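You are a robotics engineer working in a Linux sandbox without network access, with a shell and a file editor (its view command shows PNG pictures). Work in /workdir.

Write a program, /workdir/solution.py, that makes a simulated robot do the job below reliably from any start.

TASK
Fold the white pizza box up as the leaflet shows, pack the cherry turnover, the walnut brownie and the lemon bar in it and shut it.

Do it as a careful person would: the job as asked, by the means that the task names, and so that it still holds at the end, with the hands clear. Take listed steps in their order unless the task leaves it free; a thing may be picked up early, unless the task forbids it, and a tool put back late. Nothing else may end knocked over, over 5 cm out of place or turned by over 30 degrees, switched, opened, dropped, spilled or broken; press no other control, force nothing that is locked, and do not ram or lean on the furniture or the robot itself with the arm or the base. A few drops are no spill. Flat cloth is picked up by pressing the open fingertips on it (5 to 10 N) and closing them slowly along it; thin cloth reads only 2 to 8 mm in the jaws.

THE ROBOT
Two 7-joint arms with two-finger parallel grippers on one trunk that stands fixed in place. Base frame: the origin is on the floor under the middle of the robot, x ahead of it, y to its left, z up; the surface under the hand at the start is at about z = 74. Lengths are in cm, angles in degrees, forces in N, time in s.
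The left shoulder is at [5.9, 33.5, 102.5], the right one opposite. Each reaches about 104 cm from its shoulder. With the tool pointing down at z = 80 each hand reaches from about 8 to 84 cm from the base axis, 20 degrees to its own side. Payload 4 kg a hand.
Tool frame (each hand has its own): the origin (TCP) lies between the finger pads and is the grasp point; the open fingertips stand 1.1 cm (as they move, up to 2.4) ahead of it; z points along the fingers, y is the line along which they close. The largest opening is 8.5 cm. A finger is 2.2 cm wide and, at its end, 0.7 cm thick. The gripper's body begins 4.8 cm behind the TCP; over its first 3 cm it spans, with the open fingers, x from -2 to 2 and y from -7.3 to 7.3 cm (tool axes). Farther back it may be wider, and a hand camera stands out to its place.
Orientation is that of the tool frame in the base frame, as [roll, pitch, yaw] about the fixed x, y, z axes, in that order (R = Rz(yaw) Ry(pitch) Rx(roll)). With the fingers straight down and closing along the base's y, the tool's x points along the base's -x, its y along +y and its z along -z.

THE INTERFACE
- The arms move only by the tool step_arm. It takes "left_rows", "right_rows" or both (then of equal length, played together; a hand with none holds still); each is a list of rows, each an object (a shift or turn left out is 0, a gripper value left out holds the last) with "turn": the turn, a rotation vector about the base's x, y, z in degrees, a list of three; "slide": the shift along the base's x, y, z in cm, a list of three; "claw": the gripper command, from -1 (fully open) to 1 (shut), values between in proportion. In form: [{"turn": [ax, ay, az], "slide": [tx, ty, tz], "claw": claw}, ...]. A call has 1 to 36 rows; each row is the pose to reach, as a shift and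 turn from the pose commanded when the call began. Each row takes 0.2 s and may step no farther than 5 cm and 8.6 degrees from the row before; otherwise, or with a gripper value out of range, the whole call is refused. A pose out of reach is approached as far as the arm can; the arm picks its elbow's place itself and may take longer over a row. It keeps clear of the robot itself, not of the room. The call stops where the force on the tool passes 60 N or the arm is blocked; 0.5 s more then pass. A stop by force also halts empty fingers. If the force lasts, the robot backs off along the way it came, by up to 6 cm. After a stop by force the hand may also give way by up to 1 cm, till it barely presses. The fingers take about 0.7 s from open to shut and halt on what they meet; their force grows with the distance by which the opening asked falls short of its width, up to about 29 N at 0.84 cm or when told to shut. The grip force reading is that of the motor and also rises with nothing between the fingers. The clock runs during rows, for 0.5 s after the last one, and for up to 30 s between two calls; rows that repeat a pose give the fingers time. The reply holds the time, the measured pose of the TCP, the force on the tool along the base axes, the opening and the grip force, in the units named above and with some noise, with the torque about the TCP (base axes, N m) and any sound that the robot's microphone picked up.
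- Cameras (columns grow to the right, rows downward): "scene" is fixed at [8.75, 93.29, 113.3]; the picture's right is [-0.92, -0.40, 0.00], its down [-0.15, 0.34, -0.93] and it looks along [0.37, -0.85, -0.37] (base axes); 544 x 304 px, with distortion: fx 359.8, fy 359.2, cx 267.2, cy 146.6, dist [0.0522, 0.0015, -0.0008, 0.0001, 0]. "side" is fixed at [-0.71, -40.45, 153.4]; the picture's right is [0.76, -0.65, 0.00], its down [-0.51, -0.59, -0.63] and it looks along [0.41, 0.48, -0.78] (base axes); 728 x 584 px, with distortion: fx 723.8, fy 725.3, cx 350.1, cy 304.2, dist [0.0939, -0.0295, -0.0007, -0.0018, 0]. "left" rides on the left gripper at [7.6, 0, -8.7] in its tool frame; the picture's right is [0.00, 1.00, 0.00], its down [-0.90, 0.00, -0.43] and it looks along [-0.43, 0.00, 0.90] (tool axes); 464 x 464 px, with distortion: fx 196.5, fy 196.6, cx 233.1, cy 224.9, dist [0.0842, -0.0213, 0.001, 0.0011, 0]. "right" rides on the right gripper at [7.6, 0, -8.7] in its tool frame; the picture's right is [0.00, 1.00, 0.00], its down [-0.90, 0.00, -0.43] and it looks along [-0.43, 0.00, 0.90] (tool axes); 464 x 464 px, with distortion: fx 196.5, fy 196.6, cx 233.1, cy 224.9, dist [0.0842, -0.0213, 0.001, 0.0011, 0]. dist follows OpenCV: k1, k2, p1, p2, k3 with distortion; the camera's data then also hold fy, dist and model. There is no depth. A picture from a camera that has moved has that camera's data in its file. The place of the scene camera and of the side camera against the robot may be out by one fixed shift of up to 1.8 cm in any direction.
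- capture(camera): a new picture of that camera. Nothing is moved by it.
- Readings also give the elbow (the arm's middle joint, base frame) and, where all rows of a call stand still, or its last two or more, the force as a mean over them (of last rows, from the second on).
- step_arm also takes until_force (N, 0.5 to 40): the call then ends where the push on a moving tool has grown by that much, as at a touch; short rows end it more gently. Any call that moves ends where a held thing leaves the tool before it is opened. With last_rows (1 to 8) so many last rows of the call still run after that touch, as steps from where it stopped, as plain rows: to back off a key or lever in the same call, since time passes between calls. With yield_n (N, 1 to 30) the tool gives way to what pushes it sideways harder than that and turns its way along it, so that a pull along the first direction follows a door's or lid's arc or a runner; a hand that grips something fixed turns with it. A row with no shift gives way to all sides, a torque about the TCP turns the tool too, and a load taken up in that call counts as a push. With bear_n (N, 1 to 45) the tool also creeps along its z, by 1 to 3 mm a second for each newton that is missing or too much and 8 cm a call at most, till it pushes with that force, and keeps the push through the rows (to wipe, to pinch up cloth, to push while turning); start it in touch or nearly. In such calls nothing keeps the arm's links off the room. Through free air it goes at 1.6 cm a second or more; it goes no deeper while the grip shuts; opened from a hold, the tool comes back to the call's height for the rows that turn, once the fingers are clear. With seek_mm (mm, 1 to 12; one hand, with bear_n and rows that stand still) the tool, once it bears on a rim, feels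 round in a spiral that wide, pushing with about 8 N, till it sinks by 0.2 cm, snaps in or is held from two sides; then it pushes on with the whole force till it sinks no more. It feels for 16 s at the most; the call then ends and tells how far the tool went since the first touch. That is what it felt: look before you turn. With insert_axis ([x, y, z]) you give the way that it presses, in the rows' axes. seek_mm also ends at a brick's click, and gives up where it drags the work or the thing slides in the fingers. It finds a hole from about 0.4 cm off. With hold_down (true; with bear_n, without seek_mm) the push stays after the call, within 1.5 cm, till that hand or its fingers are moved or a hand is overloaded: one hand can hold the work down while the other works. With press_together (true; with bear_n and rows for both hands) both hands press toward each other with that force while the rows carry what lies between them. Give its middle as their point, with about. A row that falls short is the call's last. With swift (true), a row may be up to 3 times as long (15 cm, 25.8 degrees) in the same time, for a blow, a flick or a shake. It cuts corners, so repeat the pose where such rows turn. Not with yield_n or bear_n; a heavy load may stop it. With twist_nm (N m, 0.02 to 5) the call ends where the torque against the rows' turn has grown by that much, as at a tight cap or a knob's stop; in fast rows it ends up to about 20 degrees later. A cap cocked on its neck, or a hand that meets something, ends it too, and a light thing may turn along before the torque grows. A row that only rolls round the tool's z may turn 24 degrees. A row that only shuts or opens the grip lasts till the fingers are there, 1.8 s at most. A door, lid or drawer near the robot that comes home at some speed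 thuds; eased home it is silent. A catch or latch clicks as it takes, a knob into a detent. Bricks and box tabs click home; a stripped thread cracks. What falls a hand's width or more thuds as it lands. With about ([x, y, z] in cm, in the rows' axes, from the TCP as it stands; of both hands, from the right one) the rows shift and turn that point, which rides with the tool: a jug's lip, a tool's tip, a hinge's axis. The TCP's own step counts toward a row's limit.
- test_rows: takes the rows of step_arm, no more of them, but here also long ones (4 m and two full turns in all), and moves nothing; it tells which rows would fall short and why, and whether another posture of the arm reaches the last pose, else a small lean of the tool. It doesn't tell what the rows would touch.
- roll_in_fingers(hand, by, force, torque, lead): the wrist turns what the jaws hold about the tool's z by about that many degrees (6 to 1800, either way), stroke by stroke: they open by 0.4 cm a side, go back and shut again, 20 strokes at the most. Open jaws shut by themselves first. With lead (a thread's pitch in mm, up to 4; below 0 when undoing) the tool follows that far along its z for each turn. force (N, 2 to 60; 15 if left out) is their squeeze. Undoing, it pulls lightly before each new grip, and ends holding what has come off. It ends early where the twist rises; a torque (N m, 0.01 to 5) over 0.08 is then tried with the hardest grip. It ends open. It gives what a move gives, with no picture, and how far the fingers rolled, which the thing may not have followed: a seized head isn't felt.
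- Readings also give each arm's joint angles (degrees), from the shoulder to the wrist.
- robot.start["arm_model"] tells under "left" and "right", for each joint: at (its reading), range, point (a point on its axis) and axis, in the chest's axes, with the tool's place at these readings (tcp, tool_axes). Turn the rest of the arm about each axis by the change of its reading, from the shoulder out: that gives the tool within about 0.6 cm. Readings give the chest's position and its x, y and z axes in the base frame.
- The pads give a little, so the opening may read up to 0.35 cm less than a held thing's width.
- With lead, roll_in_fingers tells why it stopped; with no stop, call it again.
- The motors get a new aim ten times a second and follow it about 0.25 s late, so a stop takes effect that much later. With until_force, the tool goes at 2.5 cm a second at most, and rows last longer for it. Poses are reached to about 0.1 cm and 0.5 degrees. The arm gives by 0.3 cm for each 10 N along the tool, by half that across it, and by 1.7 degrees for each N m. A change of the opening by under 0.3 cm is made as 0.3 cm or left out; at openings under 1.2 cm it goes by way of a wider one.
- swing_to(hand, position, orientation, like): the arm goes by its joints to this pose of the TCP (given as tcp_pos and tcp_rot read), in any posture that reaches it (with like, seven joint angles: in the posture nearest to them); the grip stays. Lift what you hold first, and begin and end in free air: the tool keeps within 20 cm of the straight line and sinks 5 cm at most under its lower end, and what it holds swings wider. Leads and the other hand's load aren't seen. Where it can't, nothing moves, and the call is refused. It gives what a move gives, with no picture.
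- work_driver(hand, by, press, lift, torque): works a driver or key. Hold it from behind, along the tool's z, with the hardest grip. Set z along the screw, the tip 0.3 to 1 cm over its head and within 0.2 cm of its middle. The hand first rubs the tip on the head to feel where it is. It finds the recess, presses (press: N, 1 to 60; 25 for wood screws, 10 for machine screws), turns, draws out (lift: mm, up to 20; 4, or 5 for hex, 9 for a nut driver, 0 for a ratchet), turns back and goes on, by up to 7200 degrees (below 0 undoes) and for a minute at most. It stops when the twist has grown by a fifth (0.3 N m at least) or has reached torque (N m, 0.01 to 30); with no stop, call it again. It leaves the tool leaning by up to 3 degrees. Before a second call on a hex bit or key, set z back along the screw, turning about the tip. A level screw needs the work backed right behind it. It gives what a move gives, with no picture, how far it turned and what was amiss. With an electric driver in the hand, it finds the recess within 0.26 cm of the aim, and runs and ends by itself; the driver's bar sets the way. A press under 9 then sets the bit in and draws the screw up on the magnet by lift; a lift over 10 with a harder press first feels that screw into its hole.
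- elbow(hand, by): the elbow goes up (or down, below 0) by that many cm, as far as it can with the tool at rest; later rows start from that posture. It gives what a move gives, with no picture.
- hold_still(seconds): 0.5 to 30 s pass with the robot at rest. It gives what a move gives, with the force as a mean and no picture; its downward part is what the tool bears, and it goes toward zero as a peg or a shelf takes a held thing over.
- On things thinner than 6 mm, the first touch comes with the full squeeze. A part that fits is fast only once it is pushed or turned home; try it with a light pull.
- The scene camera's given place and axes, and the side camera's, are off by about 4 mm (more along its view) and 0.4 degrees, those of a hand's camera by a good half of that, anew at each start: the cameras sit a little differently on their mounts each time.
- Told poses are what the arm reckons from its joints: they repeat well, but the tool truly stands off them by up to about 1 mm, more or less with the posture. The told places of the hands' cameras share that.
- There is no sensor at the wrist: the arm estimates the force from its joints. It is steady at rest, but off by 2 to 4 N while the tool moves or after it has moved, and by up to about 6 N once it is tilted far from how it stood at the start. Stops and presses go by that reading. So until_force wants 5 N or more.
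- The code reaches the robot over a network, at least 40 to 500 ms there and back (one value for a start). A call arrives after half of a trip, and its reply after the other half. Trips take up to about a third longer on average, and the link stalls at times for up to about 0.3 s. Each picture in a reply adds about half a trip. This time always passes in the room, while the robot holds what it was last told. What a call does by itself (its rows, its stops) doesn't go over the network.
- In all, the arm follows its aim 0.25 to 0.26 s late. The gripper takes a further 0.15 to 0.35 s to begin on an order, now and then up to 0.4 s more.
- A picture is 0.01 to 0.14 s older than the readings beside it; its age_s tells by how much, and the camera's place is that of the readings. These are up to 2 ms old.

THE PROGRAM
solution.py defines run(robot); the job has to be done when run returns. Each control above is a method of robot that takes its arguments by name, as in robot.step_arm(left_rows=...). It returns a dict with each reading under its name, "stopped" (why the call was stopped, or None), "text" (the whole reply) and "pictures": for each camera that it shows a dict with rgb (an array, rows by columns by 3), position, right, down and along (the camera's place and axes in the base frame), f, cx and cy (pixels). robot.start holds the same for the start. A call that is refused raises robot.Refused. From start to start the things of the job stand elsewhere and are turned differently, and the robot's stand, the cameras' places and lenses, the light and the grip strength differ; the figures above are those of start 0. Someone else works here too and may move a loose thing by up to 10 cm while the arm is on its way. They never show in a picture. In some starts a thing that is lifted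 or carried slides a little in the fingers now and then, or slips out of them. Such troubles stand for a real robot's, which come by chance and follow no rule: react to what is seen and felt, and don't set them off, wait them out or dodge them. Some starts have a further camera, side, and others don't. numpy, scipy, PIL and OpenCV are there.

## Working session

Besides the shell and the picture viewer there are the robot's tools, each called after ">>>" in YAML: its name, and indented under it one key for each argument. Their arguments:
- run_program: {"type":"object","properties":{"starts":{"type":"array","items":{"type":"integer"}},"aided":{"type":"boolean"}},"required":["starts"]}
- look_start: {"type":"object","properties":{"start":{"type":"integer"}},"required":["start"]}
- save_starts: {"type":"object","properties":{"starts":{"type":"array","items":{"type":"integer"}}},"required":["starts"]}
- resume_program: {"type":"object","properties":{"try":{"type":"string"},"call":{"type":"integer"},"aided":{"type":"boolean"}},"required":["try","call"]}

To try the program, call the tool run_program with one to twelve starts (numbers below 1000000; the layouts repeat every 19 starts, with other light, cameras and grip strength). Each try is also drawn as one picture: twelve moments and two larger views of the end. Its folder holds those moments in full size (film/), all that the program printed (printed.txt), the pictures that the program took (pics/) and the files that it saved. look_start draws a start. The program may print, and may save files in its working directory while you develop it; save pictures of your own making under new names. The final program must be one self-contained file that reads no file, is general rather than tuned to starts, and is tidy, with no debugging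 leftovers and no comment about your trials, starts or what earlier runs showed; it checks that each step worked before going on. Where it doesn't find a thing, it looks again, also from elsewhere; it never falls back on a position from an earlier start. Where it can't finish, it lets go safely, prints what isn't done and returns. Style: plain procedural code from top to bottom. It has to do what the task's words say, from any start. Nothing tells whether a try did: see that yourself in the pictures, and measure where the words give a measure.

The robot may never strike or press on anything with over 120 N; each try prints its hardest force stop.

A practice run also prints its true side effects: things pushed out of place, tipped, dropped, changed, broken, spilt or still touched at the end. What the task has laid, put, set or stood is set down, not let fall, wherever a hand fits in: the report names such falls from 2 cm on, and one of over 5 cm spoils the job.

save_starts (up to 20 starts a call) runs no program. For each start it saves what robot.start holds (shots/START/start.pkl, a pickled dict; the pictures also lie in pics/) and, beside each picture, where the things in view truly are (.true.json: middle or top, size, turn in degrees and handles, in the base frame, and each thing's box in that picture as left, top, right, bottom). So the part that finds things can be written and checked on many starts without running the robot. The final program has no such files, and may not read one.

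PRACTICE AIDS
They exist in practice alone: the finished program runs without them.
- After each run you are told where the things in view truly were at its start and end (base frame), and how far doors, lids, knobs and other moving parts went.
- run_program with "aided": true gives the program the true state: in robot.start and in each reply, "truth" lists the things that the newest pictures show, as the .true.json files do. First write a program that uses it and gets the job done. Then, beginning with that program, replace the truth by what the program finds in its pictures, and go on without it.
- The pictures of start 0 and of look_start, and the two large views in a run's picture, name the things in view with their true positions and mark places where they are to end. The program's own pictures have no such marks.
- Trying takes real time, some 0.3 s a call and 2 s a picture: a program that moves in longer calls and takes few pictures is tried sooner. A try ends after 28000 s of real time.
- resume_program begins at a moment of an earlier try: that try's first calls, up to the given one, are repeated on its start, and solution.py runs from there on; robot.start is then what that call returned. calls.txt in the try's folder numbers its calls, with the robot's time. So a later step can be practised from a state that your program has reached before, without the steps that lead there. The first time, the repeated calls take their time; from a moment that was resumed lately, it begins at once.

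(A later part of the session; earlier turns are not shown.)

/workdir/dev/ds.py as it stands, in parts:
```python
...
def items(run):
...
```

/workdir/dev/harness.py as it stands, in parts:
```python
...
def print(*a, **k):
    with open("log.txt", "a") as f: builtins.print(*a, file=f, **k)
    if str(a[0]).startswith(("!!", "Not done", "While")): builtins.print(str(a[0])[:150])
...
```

```bash
cd /workdir && sed -n 900,1310p solution.py
```

```text
def fold_back_ears():
    place_for_walls()
    park("left")
    hold("right", (0, -5), tool(-270, 20, -90), 25)
    fold_ears("left", "back", tool(270), 165)
    release()


def hold_behind_front():
    if S["holder"] != "left":
        place_for_walls()
        park("right")
        hold("left", (0, 5), tool(270, 20, 90), 35)


def fold_front_ears():
    hold_behind_front()
    fold_ears("right", "front", tool(-270), 146)


def raise_front():
    """Stand the front wall up and bend its inner part over, which then springs half way back."""
    hold_behind_front()
    R = tool(-270)
    raise_panel("right", np.array([0, -9.65, 0]), -Y, 10.22, R, 88, give=0.55)
    expect(dict(front=50, rim=30, inner=5), dict(front=0, rim=0, inner=0))
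    over = [pose([0, -9.35, 4.94] + rot(X, -angle) @ [0, -CARD, 4.2], R, OPEN, inner_face(R, -Y))
            for angle in np.arange(5, 86, 5)]
    go("right", over)
    go("right", over[::-2] + [pose([0, -16, 10.5], R, OPEN, inner_face(R, -Y))])
    travel("right", pose([0, -20, 14], R, OPEN))
    likeliest(take("right"))
    if S["creases"]["front"] == 0:
        raise Failed("the front wall is still flat")


def outer_finger(y, z, tilt, width=4.0):
    """The right hand astride the front wall, with the outer finger's pad at this place."""
    return pose([0, y, z], tool(0, tilt, -90), width, -width / 2 * Y)


def roll_inner_wall():
    """Push the front wall upright with one finger while the other rolls the inner wall down behind it.
    That finger goes on past the wall's edge, to push it home from low down."""
    hold_behind_front()
    travel("right", outer_finger(-18, 3.4, 50), 16)
    go("right", [outer_finger(-9.6, 3.8, 50)], step=0.6)
    go("right", [outer_finger(-9.5, z, tilt) for z, tilt in ((3.0, 30), (2.5, 15), (2.3, 0), (0.75, 0))], step=0.4, turn=3)
    go("right", [outer_finger(-9.5, 0.75, 0, width) for width in (3.4, 2.8, 2.2, 1.6) for _ in range(4)])


def pinch_wall():
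    """Pinch the inner wall no harder than it takes to bring its tabs over their slots."""
    for width in (0.85, 0.5, 0.15):
        go("right", [outer_finger(-9.7, 1.0, 0, 0.85)[:2] + (width,)] * 7)
        if opening("right") < 1.02:
            return


def press_tabs_home():
    """The left hand presses on the wall's top, and the right one eases its pinch so that the tabs can sink."""
    R = tool(180, 20, 30)
    go("left", [pose([3, 4, 9], tool(270, 20, 90)), pose([7, -2, 8], tool(225, 25, 45)), pose([7, -9.25, 8], R)])
    for attempt in range(3):
        if attempt:
            pinch_wall()
        lower("left", pose([7, -9.25, 6.3], R))
        press("left", 50)
        set_opening("right", 1.6)
        release()
        if S["clicks"] >= 2:
            break
    go("left", [pose([7, -9.25, 9], R), pose([7, 4, 12], R)])
    set_opening("right", 4.5)
    travel("right", pose([0, -9.3, 12], tool(0), 4.5))


def lock_front():
    """The wall counts as locked once its tabs are heard to click and it is seen to stand. Its top is then pressed flat."""
    locked, sprung = dict(front=90, rim=88, inner=92), dict(front=53, rim=54, inner=42)
    if S["clicks"] < 2:
        roll_inner_wall()
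        pinch_wall()
        expect(sprung, locked)
        release()
        press_tabs_home()
    expect(locked if S["clicks"] else sprung, locked, sprung)
    park("left")
    look_over("right", -6, tool(0))
    if not S["clicks"] or S["creases"]["front"] != 90:
        S["clicks"] = 0
        raise Failed("the front wall's tabs have not caught")
    park("right")
    hold("left", (-4, -9.25), tool(270), 52, level=5.1)
    release()


BOX_AREAS = [(-13.5, 10.5, -12.5, 41)]


def fold_far_wing():
    place_box(BOX_AREAS + [(0, 22, 19, 31)], [("left", (15, 25))])
    park("left")
    hold("right", (-2.5, 24.5), tool(0, 20, -110), 35)
    fold_panel("left", "far wing", 25, 4.12, tool(180), 146)


def fold_near_wing():
    place_box(BOX_AREAS, [("left", (-14.7, 25))])
    park("left")
    hold("right", (2.5, 24.5), tool(-180, 20, -70), 35)
    fold_panel("left", "near wing", 25, 4.12, tool(0), 146)


def fold_flap():
    park("left")
    hold("right", (0, 19.5), tool(0, 15, -110), 35)
    fold_panel("left", "flap", 32.8, 3.9, tool(270), 136)


# ---------------------------------------------------------------- packing

def grasp_at(place, near_yaw):
    """The frame in which the right hand takes a pastry: its place, with the yaw that is the nearer of the two."""
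    yaw = near_yaw + (place[2] - near_yaw + 90) % 180 - 90
    return np.r_[place[:2], yaw - 180 * (yaw > 35)]


def around_pastry(name, frame, height):
    """The row that has the right hand's fingers on either side of a pastry, their lowest point at this height."""
    width = PASTRIES[name][1]
    R = in_reach("right", np.zeros(3), tool(0), frame, 72)
    tips = height + FACE * abs(R[2, 0]) + (width / 2 + 0.7) * abs(R[2, 1])
    return pose([0, 0, tips], R, width, frame=frame)[:2] + (width + 1.5,)


def sight_pastry(name):
    """Find a pastry on the table and come down over it, looking again on the way. Returns its grasp frame."""
    place, height = find_pastry(name), 7
    for _ in range(8):
        if place is None:
            raise Failed("the %s is not to be seen" % name)
        frame = grasp_at(place, -65 if height == 7 else frame[2])
        if height == 7:
            travel("right", around_pastry(name, frame, height), alone=True)
        else:
            lower("right", around_pastry(name, frame, height))
        seen = pastry_in(take("right"), name, place)
        place = find_pastry(name) if seen is None else seen
        still = seen is not None and np.linalg.norm(place[:2] - frame[:2]) < 1.5
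        if still and height == 3:
            return grasp_at(place, frame[2])
        height = 3 if still else 7
    raise Failed("the %s does not stay in place" % name)


def close_gently(name):
    """Close the fingers step by step only till they touch, so that they leave no dent.
    A small change of the opening is not made exactly, so a step that is cut short begins anew from a wider one."""
    for width in np.arange(PASTRIES[name][1], 1.5, -0.3):
        S["load"] = False
        for _ in range(3):
            set_opening("right", width + 0.5)
            if not play("right", [S["right"] + (width,)] * 6):
                break
        S["load"] = True
        if carrying():
            return
    raise Failed("the %s is not between the fingers" % name)


def move_pastry(name, frame, floor):
    """Take the pastry under the hand across its width, carry it low (but over the wall) and set it down in its place."""
    _, width, (x, y, yaw) = PASTRIES[name]
    p, axes, wide = around_pastry(name, frame, floor + 0.2)
    go("right", [(p + 2.6 * Z, axes, wide), (p, axes, wide)], step=0.4, until_force=6)
    close_gently(name)

    spot = np.r_[placed([x, y, 0], S["box"])[:2], S["box"][2] + yaw]
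    spots = [grasp_at(spot, frame[2]), grasp_at(spot, frame[2]) - [0, 0, 180]]
    turns = [option[2] - frame[2] for option in spots]
    goals = [placed([0, 0, 2 * CARD - floor], spot) + rot(Z, turn) @ (p - placed([0, 0, 0], frame)) for turn in turns]
    k = int(wrist_distance("right", goals[0] - 31 * rot(Z, turns[0]) @ axes[:, 2]) > 72)
    q, turn = goals[k], turns[k]
    way = []
    for part in np.linspace(0, 1, 25):
        point = p + part * (q - p)
        gap = np.linalg.norm(np.maximum(np.abs(point[:2] - S["box"][:2]) - 9.8, 0))
        way.append((point + np.interp(gap, [6, 10], [7.4, 2.8]) * Z, rot(Z, part * turn) @ axes, None))
    go("right", way[:1], step=0.5)
    go("right", way[1:])
    if not carrying():
        raise Failed("the %s has slipped out of the fingers" % name)
    go("right", [(q + Z, way[-1][1], None)], step=0.6)
    go("right", [(q + 0.05 * Z, way[-1][1], None)], step=0.2)
    S["load"] = False
    set_opening("right", width + 1.2)
    go("right", [(q + 9 * Z, way[-1][1], None)], step=1.0)


def to_be_moved(name, place, size):
    """Whether a pastry in the box lies off its place, whole in sight and with room for the fingers."""
    solid, _, spot = PASTRIES[name]
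    off = np.linalg.norm(place[:2] - spot[:2]) > 1.2 or abs((place[2] - spot[2] + 90) % 180 - 90) > 20
    whole = np.all(np.abs(size - np.ptp(solid[:, :2], axis=0)) < 1.2)
    across = rot(Z, place[2])[:2, 1]
    crowded = any(cv2.pointPolygonTest(footprint(other, at, 1.2), tuple(place[:2] + way * across), False) >= 0
                  for other, at in S["packed"].items() for way in (-3.4, 3.4))
    return off and whole and not crowded and np.all(np.abs(place[:2]) + 5.4 * np.abs(across) < 9)


def pack(name):
    """Bring a pastry into the box, or put it straight if it has come to lie there, and see that it is in."""
    park("left")
    inside = food_in_box()
    if inside is not None and to_be_moved(name, *inside):
        x, y, yaw = inside[0]
        frame = grasp_at(np.r_[placed([x, y, 0], S["box"])[:2], S["box"][2] + yaw], -65)
        travel("right", around_pastry(name, frame, 7), alone=True)
        move_pastry(name, frame, 2 * CARD)
    elif inside is None or find_pastry(name) is not None:
        place_box(BOX_AREAS + [(-14, 14, -15, 0)], [("right", (3.4, 3.4))])
        move_pastry(name, sight_pastry(name), 0)
    inside = food_in_box()
    if inside is None or to_be_moved(name, *inside):
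        raise Failed("the %s is not in its place in the box" % name)
    S["packed"][name] = inside[0]


# ---------------------------------------------------------------- shutting

LID_STATES = [dict(back=back, lid=lid) for back, lid in ((90, 91), (90, 80), (85, 58), (60, 25), (34, 0), (0, 0))]


def on_lid(angle, along):
    """A point on the outside of the lid, which leans by angle from upright over the standing back wall."""
    return [0, 9.67, 4.95] + rot(X, angle) @ [0, CARD, along]


def pushing(point):
    """The row that has the narrow faces of the left hand's open fingers at this point, from behind the box."""
    return pose(point, tool(270), OPEN, inner_face(tool(270), Y))


def look_at_lid():
    park("left", 26)
    expect({}, *LID_STATES)
    look_over("right", -8, tool(0, 22, -90), 25)
    expect({})


def hold_front_wall():
    R, wall = tool(0, 45, 180), np.array([-5.6, -9.3, 3.6])
    hover("right", wall, R, 3.0, height=12)
    travel("right", pose(wall - 4 * R[:, 2], R, 3.0), 0)
    lower("right", pose(wall, R, 3.0))
    go("right", [pose(wall, R, 0.6)] * 4)


def stand_back_wall():
    """Swing lid and back wall up by the far wing; the crease then keeps them off the table."""
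    R = tool(90, 40, 90)

    def by_wing(angle, width=0.0, away=0.0):
        point = on_panel("back", np.array([8.62, 21.5, 1.74]) - away * R[:, 2], {"back": angle})
        return pose(point, rot(X, angle) @ R, width)

    hover("left", (8.6, 28), R, 3.0, height=12)
    go("left", [by_wing(0, 3.0, 5)])
    lower("left", by_wing(0, 3.0))
    go("left", [by_wing(0)] * 4)
    if not 0.12 < opening("left") < 0.7:
        raise Failed("the far wing is not between the fingers")
    go("left", [by_wing(angle) for angle in range(2, 89, 2)])
    wait(15)
    go("left", [by_wing(angle) for angle in range(85, 45, -3)])
    go("left", [by_wing(46, 3.0)] * 4 + [by_wing(46, 3.0, 8)])
    travel("left", pushing([0, 34.5, 24]), 26)
    expect(dict(back=34), dict(back=0))
    likeliest(take("left"))
    if not S["creases"]["back"]:
        raise Failed("the lid has fallen back on the table")


def push_lid_over():
    """The left hand pushes the back wall upright and the lid over, till the wings are in and the flap is near the wall."""
    travel("left", pushing([0, 34.5, 24]), 26)
    lower("left", pushing([0, 34.5, 9.5]))
    go("left", [behind_panel(np.array([0, 9.67, 0]), Y, 23.27, angle, tool(270), 2.5) for angle in range(30, 90, 3)], step=1.5)
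    go("left", [pushing(on_lid(angle, 15.8)) for angle in range(3, 49, 3)])
    set_opening("right", 2.5)
    p, axes = S["right"]
    go("right", [(p - 4 * axes[:, 2], axes, None), (p - 4 * axes[:, 2] + [0, -10, 6], axes, None)])
    go("left", [pushing(on_lid(angle, np.interp(angle, [60, 72], [15.8, 7]))) for angle in np.arange(51, 72.1, 1.5)], step=1.0)
    wait(5)
    expect(dict(back=88, lid=73))


def tuck_flap():
    """The right hand takes the lid over, one finger on it and one before the flap. With the left hand as a stop
    behind the box, it bends the flap in behind the front wall and presses the lid home."""
    def corner(angle, width, tilt, away=0.0, shift=0.0):
        R = tool(0, tilt, -90)
        return pose(on_lid(angle, 15.3) + shift * Y - away * R[:, 2], R, width, width / 2 * Y)

    travel("right", corner(72, 8, 19, 5), 18)
    look("right")
    lower("right", corner(73, 8, 20))
    go("left", [pushing(on_lid(72, 7) + 1.5 * Z), pushing([0, 11.5, 8.5])], step=1.0)
    lower("left", pushing([0, 11.5, 3]))
    go("left", [pushing([0, 9.7, 3])], step=0.3)
    go("right", [corner(73, width, 20) for width in np.linspace(8, 3.5, 10)] + [corner(73, 3.5, 20)] * 2)
    shift = 0.0
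    for _ in range(3):
        span = fingertip("left", inner_face(tool(270), Y))[1] - fingertip("right", -opening("right") / 2 * Y)[1]
        if span < 17.9:
            break
        shift += min(span - 17.75, 0.6)
        go("right", [corner(73, 3.5, 20, shift=shift)], step=0.2)
    go("right", [corner(angle, 3.5, angle - 53, shift=shift) for angle in range(74, 82)], until_force=15)
    go("right", [corner(81, 3.5 + 4.5 * part, 28 * (1 - part), shift=shift * (1 - part)) for part in np.linspace(0, 1, 10)])
    go("right", [corner(90, 8, 0)], step=0.3, until_force=15)
    go("right", [corner(93, 8, 0)], step=0.3)
    wait(10)
    go("right", [corner(90, 8, 0, 2)], step=0.3)
    go("left", [pushing([0, 12, 3]), pushing([0, 14, 14])], step=1.5)
    expect(LID_STATES[0])


def shut_lid():
    """Go on from wherever the lid stands, and see that it stays down once it is let go."""
    look_at_lid()
    if S["creases"]["back"] < 70:
        place_box(BOX_AREAS + [(0, 16, 0, 33)], [("right", (0, -9))])
        hold_front_wall()
    if S["creases"]["back"] < 20:
        stand_back_wall()
    if S["creases"]["lid"] < 85:
        push_lid_over()
        tuck_flap()
    wait(10)
    look_at_lid()
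    if S["creases"]["lid"] < 85:
        raise Failed("the lid does not stay down")


# ---------------------------------------------------------------- the job

def let_go():
    """Set down what is carried, take both hands off the box and bring them back to their own sides."""
    if carrying():
        p, R = S["right"]
        play("right", rows_along((p, R), [(p - (fingertip("right")[2] - 0.5) * Z, R, None)], 0.4, 8)[:36], until_force=6)
    S["load"] = False
    if S["holder"]:
        release()
    for hand in OTHER:
        set_opening(hand, min(opening(hand) + 2, OPEN))
        p, R = S[hand]
        play(hand, rows_along((p, R), [(p - 5 * R[:, 2], R, None)], 1.0, 8))
    for hand in OTHER:
        try:
            park(hand, 26)
        except Failed:
            take_posture(hand)


STEPS = [
    ("finding the blank", survey),
    ("folding the near side", fold_near_side),
    ("folding the far side", fold_far_side),
    ("folding the back ears", fold_back_ears),
    ("folding the front ears", fold_front_ears),
    ("raising the front wall", raise_front),
    ("locking the front wall", lock_front),
    ("folding the far wing", fold_far_wing),
    ("folding the near wing", fold_near_wing),
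    ("folding the flap", fold_flap),
    ("packing the cherry turnover", lambda: pack("cherry turnover")),
    ("packing the walnut brownie", lambda: pack("walnut brownie")),
    ("packing the lemon bar", lambda: pack("lemon bar")),
    ("shutting the lid", shut_lid),
]


def succeeds(robot, title, step):
    try:
        step()
    except (Failed, robot.Refused, ValueError, cv2.error) as trouble:
        print("While %s: %s." % (title, trouble))
        return False
    return True


def run(robot):
    S.update(robot=robot, reply=robot.start, mount={}, creases=dict.fromkeys(PANELS, 0), packed={}, holder=None,
             load=False, clicks=0, edge=0, clear=np.zeros((len(MAP_X), len(MAP_Y)), bool))
    for hand in OTHER:
        S[hand] = measured(hand)
    for k, (title, step) in enumerate(STEPS):
        expect({})
        for _ in range(6):
            if succeeds(robot, title, step):
                break
            succeeds(robot, "letting go", let_go)
        else:
            print("Not done: " + ", ".join(title for title, _ in STEPS[k:]) + ".")
            return
    print("The box is folded, packed and shut.")
```

```bash
cd /workdir && cat dev/harness.py dev/mk.py dev/sub.py; ls dev
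```

```text
# ======== dev harness ========
import pickle, base64, zlib, traceback, sys
np.set_printoptions(precision=2, suppress=True, linewidth=200)
TRUTH = {}
import builtins
def print(*a, **k):
    with open("log.txt", "a") as f: builtins.print(*a, file=f, **k)
    if str(a[0]).startswith(("!!", "Not done", "While")): builtins.print(str(a[0])[:150])
class Proxy:
    def __init__(self, robot): self.r = robot; self.start = robot.start; self.Refused = robot.Refused
    def __getattr__(self, name):
        f = getattr(self.r, name)
        def call(**kw):
            r = f(**kw)
            if name == "capture":
                TRUTH["fresh"] = set()
                for t in r.get("truth") or []:
                    n = t["name"].replace("white pizza box ", ""); TRUTH[n] = t; TRUTH["fresh"].add(n)
            for line in r.get("text", "").split("\n"):
                if "heard" in line or "out of reach" in line: print("   >> t=%d" % r["time_s"], line[:170])
            if r.get("stopped"): print("   >> t=%d STOP" % r["time_s"], r["stopped"][:110], "L", r["left_force"], "R", r["right_force"])
            return r
        return call
_take = take
def take(camera):
    v = _take(camera); TRUTH["n"] = TRUTH.get("n", 0) + 1
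    pickle.dump(dict(position=v["position"], camera=camera, truth={n: TRUTH[n] for n in TRUTH["fresh"]}, **{n: S.get(n) for n in ("box", "creases", "mount", "edge")}), open("view%03d.pkl" % TRUTH["n"], "wb"))
    return v
def angles():
    return " ".join("%s=%.0f" % ("".join(w[0] for w in n.split()).upper(), TRUTH[n]["now"]) for n in sorted(TRUTH["fresh"]) if abs(TRUTH[n].get("now", 0)) > 1.5)
def box_error(place):
    if "white pizza box" not in TRUTH["fresh"]: return "?"
    b = TRUTH["white pizza box"]; yaw = b["yaw"]
    if "lid" in TRUTH["fresh"] and abs(TRUTH["lid"]["now"]) < 2 and abs(TRUTH.get("back wall", {"now": 0})["now"]) < 2:
        d = np.subtract(TRUTH["lid"]["centre"], b["centre"]); yaw = np.degrees(np.arctan2(-d[0], d[1]))
    return str(place - np.r_[b["centre"][:2], yaw]) + (" tilt %s" % b["tilt"] if b["tilt"] else "")
_fit = fit
def fit(*a):
    r = _fit(*a); TRUTH.setdefault("fits", []).append("%d/%.2f" % (r[1], r[2])); return r
_look = look
def look(hand):
    TRUTH["fits"] = []
    try: r = _look(hand)
    except Failed: print("   look failed", TRUTH["fits"]); raise
    print("   look %s t=%d" % (hand[0], S["reply"]["time_s"]), S["box"], "err", box_error(S["box"]), "moved %.1f" % r[1], ",".join(TRUTH["fits"]), angles()); return r
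_calibrate = calibrate
def calibrate(views):
    _calibrate(views); print("   calibrated err", box_error(S["box"]), "edge", S["edge"], S["mount"])
_press = press
def press(hand, load):
    _press(hand, load); print("   press", hand[0], force(hand), pushed_back(hand), fingertip(hand))
_lift_edge = lift_edge
def lift_edge(hand, crease, out, *a):
    r = _lift_edge(hand, crease, out, *a); print("   lift", np.array(r), "held %.2f" % (pushed_back(hand) @ out)); return r
_best_place = best_place
def best_place(*a):
    r = _best_place(*a); print("   place", r, "edge", S["edge"]); return r
_pastry_in = pastry_in
def pastry_in(view, name, near=None):
    TRUTH["fits"] = []; r = _pastry_in(view, name, near); t = TRUTH.get(name) if name in TRUTH["fresh"] else None
    print("   see", name, r, "true", t and (t["centre"], t["yaw"], t["tilt"]), TRUTH["fits"]); return r
_food_in_box = food_in_box
def food_in_box():
    r = _food_in_box(); print("   inside", r, [(n[:1], TRUTH[n]["centre"], TRUTH[n]["yaw"], TRUTH[n]["tilt"]) for n in PASTRIES if n in TRUTH["fresh"] and n not in S["packed"]]); return r
_carrying = carrying
def carrying():
    r = _carrying()
    if S["load"]: print("   grip reads %.2f %.1f N" % (opening("right"), S["reply"]["right_finger_force"]), r)
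    return r
_check_room = check_room
def check_room(*a):
    before = S["clear"].copy()
    try: _check_room(*a)
    finally:
        if (before != S["clear"]).any(): print("   room: things", np.sum(before != S["clear"]), [(n[:1], TRUTH[n]["centre"]) for n in PASTRIES if n in TRUTH["fresh"]])
_likeliest = likeliest
def likeliest(view):
    before = dict(S["creases"]); _likeliest(view)
    if S["creases"] != before: print("   creases ->", {n: a for n, a in S["creases"].items() if a != before[n]}, angles())
def peek(cam="side"):
    if cam not in S["robot"].start.get("pictures", {cam: 0}) and RESUME is None: cam = "scene"
    S["robot"].capture(camera=cam); b = TRUTH.get("white pizza box")
    print("   peek t=%d" % S["reply"]["time_s"], b and b["centre"], b and b["yaw"], angles(), [(n[:1], TRUTH[n]["centre"], TRUTH[n]["tilt"]) for n in PASTRIES if n in TRUTH["fresh"] and b and np.hypot(*np.subtract(TRUTH[n]["centre"], b["centre"])[:2]) < 12])
def run(robot):
    S.update(robot=Proxy(robot), reply=robot.start, mount={}, creases=dict.fromkeys(PANELS, 0), packed={}, holder=None, load=False, clicks=0, edge=0, clear=np.zeros((len(MAP_X), len(MAP_Y)), bool))
    if "left_tcp_pos" not in robot.start: wait(0.5)
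    for hand in OTHER: S[hand] = measured(hand)
    first = 0
    if RESUME:
        state = pickle.loads(zlib.decompress(base64.b64decode(RESUME))); first = state.pop("k"); S.update(state)
    for k, (title, step) in list(enumerate(STEPS))[first:LAST + 1]:
        wait(0.5); expect({})
        print("== %d %s t=%.1f" % (k, title, S["reply"]["time_s"]))
        pickle.dump({"k": k, "time": S["reply"]["time_s"], **{n: v for n, v in S.items() if n not in ("robot", "reply")}}, open("ck%02d.pkl" % k, "wb"))
        for _ in range(TRIES):
            try:
                step(); break
            except Failed as trouble:
                print("!! While %s: %s. t=%d" % (title, trouble, S["reply"]["time_s"]), [f.name for f in traceback.extract_tb(sys.exc_info()[2])][1:]); peek()
                if TRIES > 1: succeeds(robot, "letting go", let_go)
        else:
            print("Not done"); return
    EXTRA()
    wait(20); peek()
def EXTRA(): pass
#!/usr/bin/env python3
"""mk.py final | mk.py dev [last] [tries] | mk.py resume RUN K [last] [tries]   (+ dev/extra.py if it exists)"""
import sys,glob,pickle,base64,zlib,os
src="".join(open(f).read() for f in sorted(glob.glob('/workdir/dev/p[0-9]_*.py')))
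a=sys.argv[1:]
if a[0]!='final':
    res=None
    if a[0]=='resume':
        n,_,st_=a[1].partition(':'); d=glob.glob('/workdir/runs/%03d_start%s'%(int(n),st_ or '*'))[0]; f=glob.glob(d+'/**/ck%02d.pkl'%int(a[2]),recursive=True)[0]
        st=pickle.load(open(f,'rb')); t=st.pop('time'); res=base64.b64encode(zlib.compress(pickle.dumps(st))).decode()
        calls=[l.split() for l in open(d+'/calls.txt') if l[0].isdigit()]
        c=min((l for l in calls if l[3]=='hold_still'),key=lambda l:abs(float(l[1])-t)); print('resume',os.path.basename(d),'call',c[0],c[1],t); a=a[2:]
    src+=open('/workdir/dev/harness.py').read()+"RESUME=%r\nLAST=%s\nTRIES=%s\n"%(res,a[1] if len(a)>1 else 99,a[2] if len(a)>2 else 1)
    if os.path.exists('/workdir/dev/extra.py'): src+=open('/workdir/dev/extra.py').read()
open('/workdir/solution.py','w').write(src); compile(src,'s','exec')
import glob
P={int(f.split('/p')[1][0]):f for f in glob.glob('dev/p?_*.py')}
H='dev/harness.py'
def sub(f,a,b,n=1):
    s=open(f).read(); assert s.count(a)==n,(f,a,s.count(a)); open(f,'w').write(s.replace(a,b))
a.png
b.png
bak
ds.py
e1.py
e10.py
e11.py
e12.py
e13.py
e14.py
e15.py
e2.py
e3.py
e4.py
e5.py
e6.py
e7.py
e8.py
e9.py
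fitk.py
harness.py
lay.py
lib0.py
lib1.py
lib2.py
mk.py
mock.py
moves.py
p1_head.py
p2_model.py
p3_see.py
p4_move.py
p5_find.py
p6_fold.py
p7_pack.py
p8_run.py
scenes.png
sides.png
sub.py
summ.py
t1.py
t10.py
t2.py
t3.py
t4.py
t5.py
t6.py
t7.py
t8.py
t9.py
util.py
```

```bash
cd /workdir && cat dev/mock.py; cat dev/lay.py | head -30; cp solution.py dev/bak/final_047.py; ls runs/044_start115; grep -n "place\|reach" runs/044_start115/log.txt | tail -12; grep -l "out of reach" runs/04[3-6]*/log.txt; grep -h "out of reach" runs/04[3-6]*/log.txt | cut -c1-200 | head -20
```

```text
"""Kinematic smoke test of solution.py: catches code errors only."""
import os,sys,tempfile,time,numpy as np,cv2
from scipy.spatial.transform import Rotation
G={'__name__':'sol'}; exec(compile(open('/workdir/solution.py').read(),'solution.py','exec'),G); os.chdir(tempfile.mkdtemp())
S=G['S']
def callers(): 
    f=sys._getframe(); out=[]
    while f: out.append(f.f_code.co_name); f=f.f_back
    return out
class Robot:
    class Refused(Exception): pass
    def __init__(s):
        s.t=0; s.p={'left':np.array([50,20,102.]),'right':np.array([49,-23,100.])}; s.R={h:np.diag([-1.,1,-1]) for h in s.p}; s.w={h:8.5 for h in s.p}
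        s.food={'cherry turnover':[45,-20,30],'walnut brownie':[60,-22,100],'lemon bar':[36,-28,60]}; s.held=None; s.calls=0
        S.update(box=np.array([47,13,8.]),creases=dict.fromkeys(G['PANELS'],0),mount={}); s.box=S['box'].copy()
        s.start=s.reply(); s.start['pictures']={c:s.pic(c) for c in ('left','right','scene')}
    def reply(s,text=''):
        r={'time_s':s.t,'stopped':None,'text':text}; s.calls+=1; c=callers()
        for h in s.p:
            tip=s.p[h][2]+2.4*s.R[h][2,2]
            r.update({h+'_tcp_pos':s.p[h].tolist(),h+'_tcp_rot':Rotation.from_matrix(s.R[h]).as_euler('xyz',degrees=True).tolist(),h+'_force':[0,0,(15*max(0,(79.6 if 'press_tabs_home' in c else 74.3)-tip)) if 'press' in c else 0],
                      h+'_gripper_width':max(s.w[h],0.28),h+'_finger_force':2.0*(s.held is not None),h+'_joint angles':[0]*7,h+'_wrist_torque':[0,0,0]})
        return r
    def pic(s,c):
        if c=='scene': pos=np.array([8.75,93.29,113.3]); A=np.array([[-.92,-.4,0],[-.15,.34,-.93],[.37,-.85,-.37]])
        else: pos=s.p[c]+s.R[c]@[7.6,0,-8.7]; A=np.array([[0,1,0],[-.902,0,-.432],[-.432,0,.902]])@s.R[c].T
        u,v=np.meshgrid(np.arange(464),np.arange(464)); d=np.stack([(u-232)/196.5,(v-232)/196.5,u*0+1],-1)@A
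        x=pos[0]+d[...,0]*(74-pos[2])/np.minimum(d[...,2],-1e-3); im=np.where(((x>26)&(x<95))[...,None],[110,170,165],[120,118,115]).astype(np.uint8)
        def paint(P,col):
            q=(P-pos)@A.T
            if (q[:,2]<0.5).all(): return
            pts=[a for a in q if a[2]>=0.5]+[a+(b-a)*(0.5-a[2])/(b[2]-a[2]) for a in q for b in q if a[2]>0.5>b[2]]
            q=np.array(pts); cv2.fillConvexPoly(im,cv2.convexHull(np.int32(16*(232+196.5*q[:,:2]/q[:,2:]))),col,cv2.LINE_AA,4)
        if 'place_box' in callers(): s.box=S['box'].copy()
        for so in G['box_solids'](): paint(G['placed'](so,s.box),(225,225,225))
        for n,pl in s.food.items():
            if n!=s.held: paint(G['placed'](G['PASTRIES'][n][0],pl),{'c':(220,150,60),'w':(90,55,45),'l':(235,225,150)}[n[0]])
        return dict(rgb=im,position=pos.tolist(),right=A[0].tolist(),down=A[1].tolist(),along=A[2].tolist(),f=196.5,cx=232,cy=232)
    def capture(s,camera): r=s.reply(); r['pictures']={camera:s.pic(camera)}; return r
    def hold_still(s,seconds): assert .5<=seconds<=30; s.t+=seconds+.5; return s.reply()
    def swing_to(s,hand,position,orientation,like): s.p[hand]=np.array(position,float); s.R[hand]=Rotation.from_euler('xyz',orientation,degrees=True).as_matrix(); return s.reply()
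    def step_arm(s,left_rows=None,right_rows=None,**o):
        import json; json.dumps([left_rows,right_rows,o])
        for h,rows in (('left',left_rows),('right',right_rows)):
            if rows is None: continue
            assert 1<=len(rows)<=36; p0,R0=s.p[h],s.R[h]
            for r in rows:
                p=p0+r['slide']; R=Rotation.from_rotvec(r['turn'],degrees=True).as_matrix()@R0
                assert np.linalg.norm(p-s.p[h])<=5 and np.degrees(Rotation.from_matrix(R@s.R[h].T).magnitude())<=8.6,(callers(),p-s.p[h])
                if s.held and h=='right': s.food[s.held]=[p[0],p[1],s.food[s.held][2]+Rotation.from_matrix(R@s.R[h].T).as_rotvec(degrees=True)[2]]
                s.p[h],s.R[h]=p,R; s.t+=.2
                if 'claw' in r: s.w[h]=4.26*(1-r['claw'])
                if h=='right':
                    near=[n for n,f in s.food.items() if np.linalg.norm(p-[f[0],f[1],76])<2]
                    s.held=(s.held or (near[0] if near else None)) if s.w[h]<4.1 else None
        s.t+=.7; c=callers()
        return s.reply('heard: click, click' if 'press_tabs_home' in c and 'press' in c else '')
_l=G['likeliest']
def likeliest(view):
    b=dict(S['creases']); _l(view); S['creases']=b
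G['likeliest']=likeliest
if 'lift_edge' in G:
    _e=G['lift_edge']; G['lift_edge']=lambda *a:(True,)+_e(*a)[1:]
_k=G['lock_front']
t=time.time(); r=Robot(); G['run'](r); print('mock ended: t=%.0f calls=%d real=%.0f'%(r.t,r.calls,time.time()-t)); os.system('tail -3 log.txt 2>/dev/null | cut -c1-150')
import json,glob,numpy as np
LAY={}
for s in range(19):
    T={}
    for g in sorted(glob.glob('/workdir/shots/%d/pics/*.true.json'%s)):
        d=json.load(open(g))
        d=d if isinstance(d,list) else d.get('things',d)
        for t in d: T[t['name']]=t
    b=T['white pizza box']; c=np.array(b['centre'][:2])
    l=T.get('white pizza box lid') or T.get('white pizza box back wall'); 
    dd=np.array(l['centre'][:2])-c if l else c-np.array(T['white pizza box front wall']['centre'][:2]); yaw=np.degrees(np.arctan2(-dd[0],dd[1]))
    LAY[s]=np.r_[c,yaw]
if __name__=='__main__':
  for s,(x,y,yaw) in LAY.items():
    c=np.array([x,y])
    R=np.array([[np.cos(np.radians(yaw)),-np.sin(np.radians(yaw))],[np.sin(np.radians(yaw)),np.cos(np.radians(yaw))]])
    p=c+R@[-15.5,0]; q=c+R@[-7,0]
    dl=np.linalg.norm(np.r_[p,106.5]-[5.9,33.5,102.5]); dr=np.linalg.norm(np.r_[q,109]-[5.9,-33.5,102.5])
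    print(s,c,'yaw %.0f'%yaw,'near',p.round(0),'L %.0f R %.0f'%(dl,dr))
calls.txt
ck00.pkl
ck01.pkl
ck02.pkl
ck03.pkl
ck04.pkl
ck05.pkl
ck06.pkl
ck07.pkl
ck08.pkl
ck09.pkl
ck10.pkl
ck11.pkl
ck12.pkl
ck13.pkl
film
film.png
log.txt
pics
printed.txt
solution.py
view001.pkl
view002.pkl
view003.pkl
view004.pkl
view005.pkl
view006.pkl
view007.pkl
view008.pkl
view009.pkl
view010.pkl
view011.pkl
view012.pkl
view013.pkl
view014.pkl
view015.pkl
view016.pkl
view017.pkl
view018.pkl
view019.pkl
view020.pkl
view021.pkl
view022.pkl
view023.pkl
view024.pkl
view025.pkl
view026.pkl
view027.pkl
view028.pkl
view029.pkl
view030.pkl
view031.pkl
view032.pkl
view033.pkl
view034.pkl
view035.pkl
view036.pkl
view037.pkl
view038.pkl
view039.pkl
view040.pkl
view041.pkl
view042.pkl
view043.pkl
view044.pkl
view045.pkl
view046.pkl
view047.pkl
view048.pkl
view049.pkl
view050.pkl
view051.pkl
view052.pkl
view053.pkl
view054.pkl
view055.pkl
view056.pkl
view057.pkl
view058.pkl
view059.pkl
view060.pkl
view061.pkl
view062.pkl
view063.pkl
view064.pkl
view065.pkl
view066.pkl
view067.pkl
view068.pkl
view069.pkl
view070.pkl
view071.pkl
view072.pkl
view073.pkl
view074.pkl
view075.pkl
view076.pkl
view077.pkl
15:   place [35. 19.  0.] edge 21.5
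24:   place [41.  8.  0.] edge 21.5
32:   place [42.  8.  0.] edge 21.5
48:   place [30.  4.  0.] edge 21.5
56:   place [43. 22.  0.] edge 21.5
71:   place [44.  8.  0.] edge 21.5
84:   place [44. 19.  0.] edge 21.5
99:   place [44.  8.  0.] edge 21.5
111:   place [41. 14.  0.] edge 21.5
```

```bash
cd /workdir && cat > dev/reach.py <<'EOF'
"""Wrist distance of every row of every step, for a grid of box places (no vision)."""
import sys,numpy as np
from scipy.spatial.transform import Rotation
G={'__name__':'sol'}; exec(compile("".join(open(f).read() for f in sorted(__import__('glob').glob('/workdir/dev/p[0-9]_*.py'))),'solution.py','exec'),G)
S=G['S']; SH=G['SHOULDER']
def callers():
    f=sys._getframe(2); out=[]
    while f:
        if f.f_code.co_filename=='solution.py' and f.f_code.co_name not in('go','play','<lambda>'): out.append('%s:%d'%(f.f_code.co_name,f.f_lineno))
        f=f.f_back
    return '<'.join(out[:4])
LOG=[]; ASK=[]
def play(hand,rows,**o):
    d=np.array([np.linalg.norm(p-31*R[:,2]-SH[hand]) for p,R,_ in rows])
    if d.min()<25 or d.max()>73: LOG.append((hand,d.min(),d.max(),callers()))
    S[hand]=rows[-1][:2]
    for r in rows:
        if r[2] is not None: W[hand]=max(r[2],.28)
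W={'left':8.5,'right':8.5}
def press(hand,load): G['go'](hand,[(S[hand][0]-0.8*G['Z'],S[hand][1],None)]); S['holder']=hand; S['clicks']+=2*(load==50)
def place_box(clear,reached): ASK.append((clear,reached))
_e=G['lift_edge']
G.update(play=play,press=press,place_box=place_box,measured=lambda h:S[h],opening=lambda h:W[h],wait=lambda s:None,take=lambda c:None,likeliest=lambda v:None,
         look=lambda h:(None,0),check_room=lambda *a:None,lift_edge=lambda *a:(True,)+_e(*a)[1:],carrying=lambda:True,take_posture=lambda h:None)
def one(k,box):
    S.update(box=np.array(box,float),creases=dict.fromkeys(G['PANELS'],0),packed={},holder=None,load=False,clicks=0,options=())
    S['left']=(G['home']('left'),G['tool'](180)); S['right']=(G['home']('right'),G['tool'](-90)); LOG.clear(); ASK.clear()
    if k=='place':
        G['hover']('right',np.array([-9.15,-2,2.4]),G['in_reach']('right',np.array([-9.15,-2,2.4]),G['tool'](-90),farthest=71),4.0); G['park']('right'); return
    if k=='look':
        G['look_over']("right", -7.5, G['tool'](-90)); G['park']('right'); G['look_at_lid'](); G['park']('right'); return
    G['STEPS'][k][1]()
    G['park']('left'); G['park']('right')
def allowed(reached,x,y):
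    return all(25.7<G['wrist_distance'](h,G['placed'](np.r_[p,32.5],(x,y,0)))<71.3 for h,p in reached)
def job(a):
    k,x,y=a; out=[]
    for yaw in (-4,4):
        try: one(k,(x,y,yaw))
        except G['Failed'] as e: out.append(('x',0,0,str(e)))
        out+=list(LOG)
    return k,x,y,all(allowed(r,x,y) for _,r in ASK),out
if __name__=='__main__':
    from multiprocessing import Pool
    ks=[int(a) if a.isdigit() else a for a in sys.argv[1:]] or [2,3,4,5,6,7,8,9,13,'place','look']
    xs=range(30,60,3); ys=range(4,34,4)
    with Pool(8) as P: res=P.map(job,[(k,x,y) for k in ks for x in xs for y in ys],4)
    for k in ks:
        print('==',k,G['STEPS'][k][0] if isinstance(k,int) else ''); why={}
        print('     '+' '.join('%5d'%y for y in ys))
        for x in xs:
            line=''
            for y in ys:
                _,_,_,ok,out=next(r for r in res if r[:3]==(k,x,y))
                if not ok: line+='     -'; continue
                lo=min([o[1] for o in out]+[99]); hi=max([o[2] for o in out]+[0])
                line+=' %5s'%('%.1f'%lo if lo<25 else '%.1f'%hi if hi>73 else '.')
                for o in out: why.setdefault((o[0],'near' if o[1]<25 else 'far',o[3]),set()).add((x,y))
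            print('%3d '%x+line)
        for w,v in sorted(why.items(),key=lambda i:-len(i[1]))[:8]: print('    ',w,len(v))
EOF
nproc; time OMP_NUM_THREADS=1 python3 dev/reach.py
```

```text
2
== 2 folding the far side
         4     8    12    16    20    24    28    32
 30      .     .     .     .     .     .     .     .
 33      .     .     .     .     .     .     .     .
 36      .     .     .     .     .     .     .     .
 39      .     .     .     .     .     .     .     .
 42      .     .     .     .     .     .     .     .
 45      .     .     .     .     .     .     .     .
 48      .     .     .     .     .     .     .     .
 51      .     .     .     .     .     .     .     .
 54   73.2     .     .     .     .     .     .     .
 57      -     -     .     .     .     .     .     .
     ('left', 'far', 'travel:457<fold_panel:831<fold_far_side:856') 1
     ('left', 'far', 'travel:457<park:462') 1
== 3 folding the back ears
         4     8    12    16    20    24    28    32
 30      -     -     -     -     -     -     -     -
 33      -     -     -     -     -     -     -     -
 36      -     -     -     -     -     -     -     -
 39      .     -     -     -     -     -     -     -
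 42      .     .     -     -     -     -     -     -
 45      .     .     .     .     .     .     .     -
 48      .     .     .     .     .     .     -     -
 51      .     .     .     .     .     -     -     -
 54      .     .     .     .     -     -     -     -
 57      .     .     .     -     -     -     -     -
== 4 folding the front ears
         4     8    12    16    20    24    28    32
 30      -     -     -     -     -     -     -     -
 33      -     -     -     -     -     -     -     -
 36      -     -     -     -     -     -     -     -
 39      .     -     -     -     -     -     -     -
 42      .     .     -     -     -     -     -     -
 45      .     .     .     .     .     .  73.3     -
 48      .     .     .     .     .  73.4     -     -
 51      .     .     .     .  73.3     -     -     -
 54      .     .     .  73.5     -     -     -     -
 57      .  73.4  73.4     -     -     -     -     -
     ('right', 'far', 'travel:457<fold_ear:871<fold_ears:889<fold_front_ears:919') 6
     ('right', 'far', 'lower:394<fold_ear:872<fold_ears:889<fold_front_ears:919') 6
== 5 raising the front wall
         4     8    12    16    20    24    28    32
 30      -     -     -     -     -     -     -     -
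 33      -     -     -     -     -     -     -     -
 36      -     -     -     -     -     -     -     -
 39      .     -     -     -     -     -     -     -
 42      .     .     -     -     -     -     -     -
 45      .     .     .     .     .     .     .     -
 48      .     .     .     .     .     .     -     -
 51      .     .     .     .     .     -     -     -
 54      .     .     .     .     -     -     -     -
 57      .     .     .     -     -     -     -     -
== 6 locking the front wall
         4     8    12    16    20    24    28    32
 30      -     -     -     -     -     -     -     -
 33      -     -     -     -     -     -     -     -
 36      -     -     -     -     -     -     -     -
 39      .     -     -     -     -     -     -     -
 42      .     .     -     -     -     -     -     -
 45      .     .     .     .     .     .     .     -
 48      .     .     .     .     .     .     -     -
 51      .     .     .     .     .     -     -     -
 54   74.2     .     .     .     -     -     -     -
 57   76.8  75.1  73.6     -     -     -     -     -
     ('left', 'far', 'press_tabs_home:964<lock_front:987') 4
     ('left', 'far', 'lower:394<press_tabs_home:968<lock_front:987') 4
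     ('left', 'far', 'press_tabs_home:969<lock_front:987') 4
     ('left', 'far', 'release:699<press_tabs_home:971<lock_front:987') 4
     ('left', 'far', 'press_tabs_home:974<lock_front:987') 4
     ('left', 'far', 'travel:457<park:462<lock_front:989') 1
== 7 folding the far wing
         4     8    12    16    20    24    28    32
 30      .     .     .     .     .     .     .     .
 33      .     .     .     .     .     .     .     .
 36      .     .     .     .     .     .     .     .
 39      .     .     .     .     .     .     .     .
 42      .     .     .     .     .     .     .     .
 45      .     .     .     .     .     .     .     .
 48      .     .     .     .     .     .     .     .
 51      .     .     .     .     .     .     .     .
 54      .     .     .     .     .     .     .     .
 57      .     .     .     .     .     .     .  74.3
     ('right', 'far', 'travel:457<hover:545<hold:691<fold_far_wing:1005') 1
     ('right', 'far', 'lower:394<hold:692<fold_far_wing:1005') 1
     ('right', 'far', 'hold:693<fold_far_wing:1005') 1
     ('left', 'far', 'travel:457<fold_panel:831<fold_far_wing:1006') 1
     ('right', 'far', 'release:699<fold_panel:835<fold_far_wing:1006') 1
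     ('left', 'far', 'travel:457<park:462') 1
     ('right', 'far', 'travel:457<park:462') 1
== 8 folding the near wing
         4     8    12    16    20    24    28    32
 30      -     -     -     -     -     -     -     -
 33      -     -     -     -     -     -     -  24.2
 36      -     -     -     -     -     -     -     .
 39      -     -     -     -     -     -  24.2     .
 42      -     -     -     -     -  23.8     .     .
 45      -     -     -  23.2  24.5     .     .     .
 48      .     .     .     .     .     .     .  73.9
 51      .     .     .     .     .     .     .  75.5
 54      .     .     .     .     .     .  73.8  77.1
 57      .     .     .     .     .     .  75.5  78.7
     ('right', 'far', 'lower:394<hold:692<fold_near_wing:1012') 6
     ('right', 'far', 'hold:693<fold_near_wing:1012') 6
     ('right', 'far', 'release:699<fold_panel:835<fold_near_wing:1013') 6
     ('right', 'far', 'travel:457<park:462') 6
     ('left', 'near', 'lower:394<lift_edge:774<raise_panel:801<fold_panel:819') 5
     ('left', 'near', 'lift_edge:775<raise_panel:801<fold_panel:819<fold_near_wing:1013') 5
     ('right', 'far', 'travel:457<hover:545<hold:691<fold_near_wing:1012') 5
     ('left', 'near', 'lift_edge:777<raise_panel:801<fold_panel:819<fold_near_wing:1013') 3
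== 9 folding the flap
         4     8    12    16    20    24    28    32
 30   22.5  23.4  24.7     .     .     .     .     .
 33      .     .     .     .     .     .     .     .
 36      .     .     .     .     .     .     .     .
 39      .     .     .     .     .     .     .     .
 42      .     .     .     .     .     .     .     .
 45      .     .     .     .     .     .     .     .
 48      .     .     .     .     .     .     .     .
 51      .     .     .     .     .     .     .     .
 54      .     .     .     .     .     .     .     .
 57      .     .     .     .     .     .     .     .
     ('left', 'near', 'raise_panel:809<fold_panel:819<fold_flap:1019') 3
     ('left', 'near', 'fold_panel:829<fold_flap:1019') 3
     ('left', 'near', 'lift_edge:775<raise_panel:801<fold_panel:819<fold_flap:1019') 2
     ('left', 'near', 'lift_edge:777<raise_panel:801<fold_panel:819<fold_flap:1019') 2
     ('left', 'near', 'lift_edge:787<raise_panel:801<fold_panel:819<fold_flap:1019') 2
     ('left', 'near', 'lower:394<raise_panel:799<fold_panel:819<fold_flap:1019') 1
     ('left', 'near', 'lower:394<lift_edge:774<raise_panel:801<fold_panel:819') 1
     ('left', 'near', 'lift_edge:779<raise_panel:801<fold_panel:819<fold_flap:1019') 1
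== 13 shutting the lid
         4     8    12    16    20    24    28    32
 30   19.1  22.6     .  24.5  24.1  24.3  24.8     .
 33   18.2  21.8     .     .     .     .     .     .
 36   17.7  21.4     .     .     .     .     .     .
 39   17.8  21.4     .     .     .     .     .     .
 42   18.3  21.9     .     .     .     .     .     .
 45   19.3  22.7     .     .     .     .     .  73.9
 48   20.7  23.9     .     .     .     .     .  75.6
 51   22.4     .     .     .     .     .  74.5     -
 54   24.4     .     .     .     .  73.7     -     -
 57   76.0  73.7     .     .  73.2  75.7     -     -
     ('right', 'near', 'push_lid_over:1194<shut_lid:1240') 16
     ('right', 'near', 'travel:457<tuck_flap:1207<shut_lid:1241') 14
     ('right', 'far', 'travel:457<look_over:556<look_at_lid:1149<shut_lid:1243') 6
     ('left', 'near', 'tuck_flap:1212<shut_lid:1241') 4
     ('left', 'near', 'lower:394<tuck_flap:1211<shut_lid:1241') 3
     ('left', 'near', 'tuck_flap:1227<shut_lid:1241') 3
     ('left', 'far', 'stand_back_wall:1175<shut_lid:1238') 3
     ('left', 'far', 'stand_back_wall:1177<shut_lid:1238') 1
== place 
         4     8    12    16    20    24    28    32
 30      .     .     .     .     .     .     .     .
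 33      .     .     .     .     .     .     .     .
 36      .     .     .     .     .     .     .     .
 39      .     .     .     .     .     .     .     .
 42      .     .     .     .     .     .     .     .
 45      .     .     .     .     .     .     .     .
 48      .     .     .     .     .     .     .     .
 51      .     .     .     .     .     .     .     .
 54      .     .     .     .     .     .     .     .
 57      .     .     .     .     .     .     .     .
== look 
         4     8    12    16    20    24    28    32
 30      .     .     .     .     .     .     .     .
 33      .     .     .     .     .     .     .     .
 36      .     .     .     .     .     .     .     .
 39      .     .     .     .     .     .     .     .
 42      .     .     .     .     .     .     .     .
 45      .     .     .     .     .     .     .     .
 48      .     .     .     .     .     .     .     .
 51      .     .     .     .     .     .     .     .
 54      .     .     .     .     .     .     .     .
 57      .     .     .     .     .     .     .     .
real	0m22.329s
user	0m41.456s
sys	0m0.372s
```

```bash
cd /workdir && for d in runs/043_* runs/044_*; do echo -n "$(basename $d): "; awk '/^== 8/{f=1} /^== 9/{f=0} f' $d/log.txt | grep -E "lift|place|!!" | tr -s ' ' | cut -c1-70 | tr '\n' '|'; awk '/^== 8/{f=1} /^== 9/{f=0} f' $d/log.txt | grep "look" | tail -1 | cut -c1-48; done; grep -c "tabs have not" runs/04[34]_*/log.txt | grep -v ":0"
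```

```text
043_start100:  place [46. 13. 0.] edge 31.5| lift [ 1. 35.97 0.2 0.92] held 0.85|   look l t=796 [45.64 12.77 -0.72] err [-0.16 -
043_start101:  place [47. 8. 0.] edge 26.0| lift [ 1. 35.97 0.15 1.05] held 0.82|   look l t=696 [46.7   7.84 -0.72] err [-0.4  -
043_start102:  place None edge 36.5| lift [ 1. 35.97 0.2 0.91] held 0.80|!! While folding the near wing: the near wing does not stand. t=723 ['| place None edge 36.5| lift [ 1. 35.97 0.12 0.6 ] held 0.41|   look l t=762 [48.84  8.81 -0.74] err [-0.06  
043_start103:  place [47. 8. 0.] edge 26.5| lift [ 1. 35.97 0.22 1.05] held 0.71|   look l t=802 [46.69  7.79 -0.72] err [-0.31 -
043_start104:  place None edge 36.5| lift [ 1. 35.97 0.28 1.02] held 0.63|   look l t=621 [48.69  8.33  2.08] err [0.19 0.
043_start105:  place None edge 26.5| lift [ 1. 35.97 0.1 1. ] held 0.81|   look l t=678 [45.67 12.07  0.1 ] err [-0.03  
043_start106:  place [46. 16. 0.] edge 21.5| lift [ 1. 35.97 0.16 1.01] held 0.71|   look l t=803 [45.76 15.97 -0.41] err [-0.14  
043_start107:  place [47. 8. 0.] edge 21.0| lift [ 1. 35.97 0.16 1.06] held 0.77|   look l t=681 [46.93  8.24 -0.09] err [-0.07  
043_start108:  place None edge 31.0| lift [ 1. 35.97 0.23 0.92] held 0.74|   look l t=755 [45.91 14.18  0.71] err [0.21 0.
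043_start109:  place [47. 8. 0.] edge 31.0| lift [ 1. 35.97 0.19 1.02] held 0.72|   look l t=627 [46.76  7.8  -0.78] err [-0.34 -
043_start110:  place [47. 8. 0.] edge 26.0| lift [ 1. 35.97 0.06 0.97] held 0.70|   look l t=653 [46.81  7.87 -0.54] err [-0.19 -
043_start111:  place None edge 31.5| lift [ 1. 35.97 0.19 1. ] held 0.74|   look l t=701 [46.47 10.84 -0.99] err [-0.13 -
044_start112:  place [47. 9. 0.] edge 26.5| lift [ 1. 35.97 0.09 0.98] held 0.84|   look l t=756 [46.8   9.12  0.44] err [ 0.    
044_start113:  place None edge 31.5| lift [ 1. 35.97 0.1 0.96] held 0.76|   look l t=736 [45.93  8.55  0.82] err [0.23 0.
044_start114:  place [47. 8. 0.] edge 21.5| lift [ 1. 35.97 0.26 1.05] held 0.73|   look l t=727 [47.08  8.48  0.28] err [0.08 0.
044_start115:  place [43. 22. 0.] edge 21.5| lift [ 1. 35.97 0.16 0.98] held 0.65|   look l t=757 [42.88 21.97  0.08] err [-0.02 -
044_start116:  place None edge 31.5| lift [ 1. 35.97 0.18 0.96] held 0.83|   look l t=744 [45.35 13.96 -0.4 ] err [-0.15 -
044_start117:  place None edge 26.5| lift [ 1. 35.97 0.23 0.99] held 0.82|   look l t=676 [45.95 10.11  0.51] err [0.05 0.
044_start118:  place [47. 8. 0.] edge 26.5| lift [ 1. 35.97 0.1 1.02] held 0.85|   look l t=654 [46.73  7.79 -0.83] err [-0.27 -
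044_start124:  place [56. 8. 0.] edge 26.5| lift [ 1. 35.97 0.17 0.95] held 0.80|   look l t=742 [55.98  8.02 -0.21] err [-0.02 -
044_start129:  place [47. 8. 0.] edge 26.0| lift [ 1. 35.97 0.21 0.96] held 0.69|   look l t=692 [46.96  8.2  -0.05] err [-0.04  
044_start130:  place [46. 4. 0.] edge 31.0| lift [ 1. 35.97 0.22 1.04] held 0.68|   look l t=706 [45.87  4.2  -0.03] err [-0.03  
```

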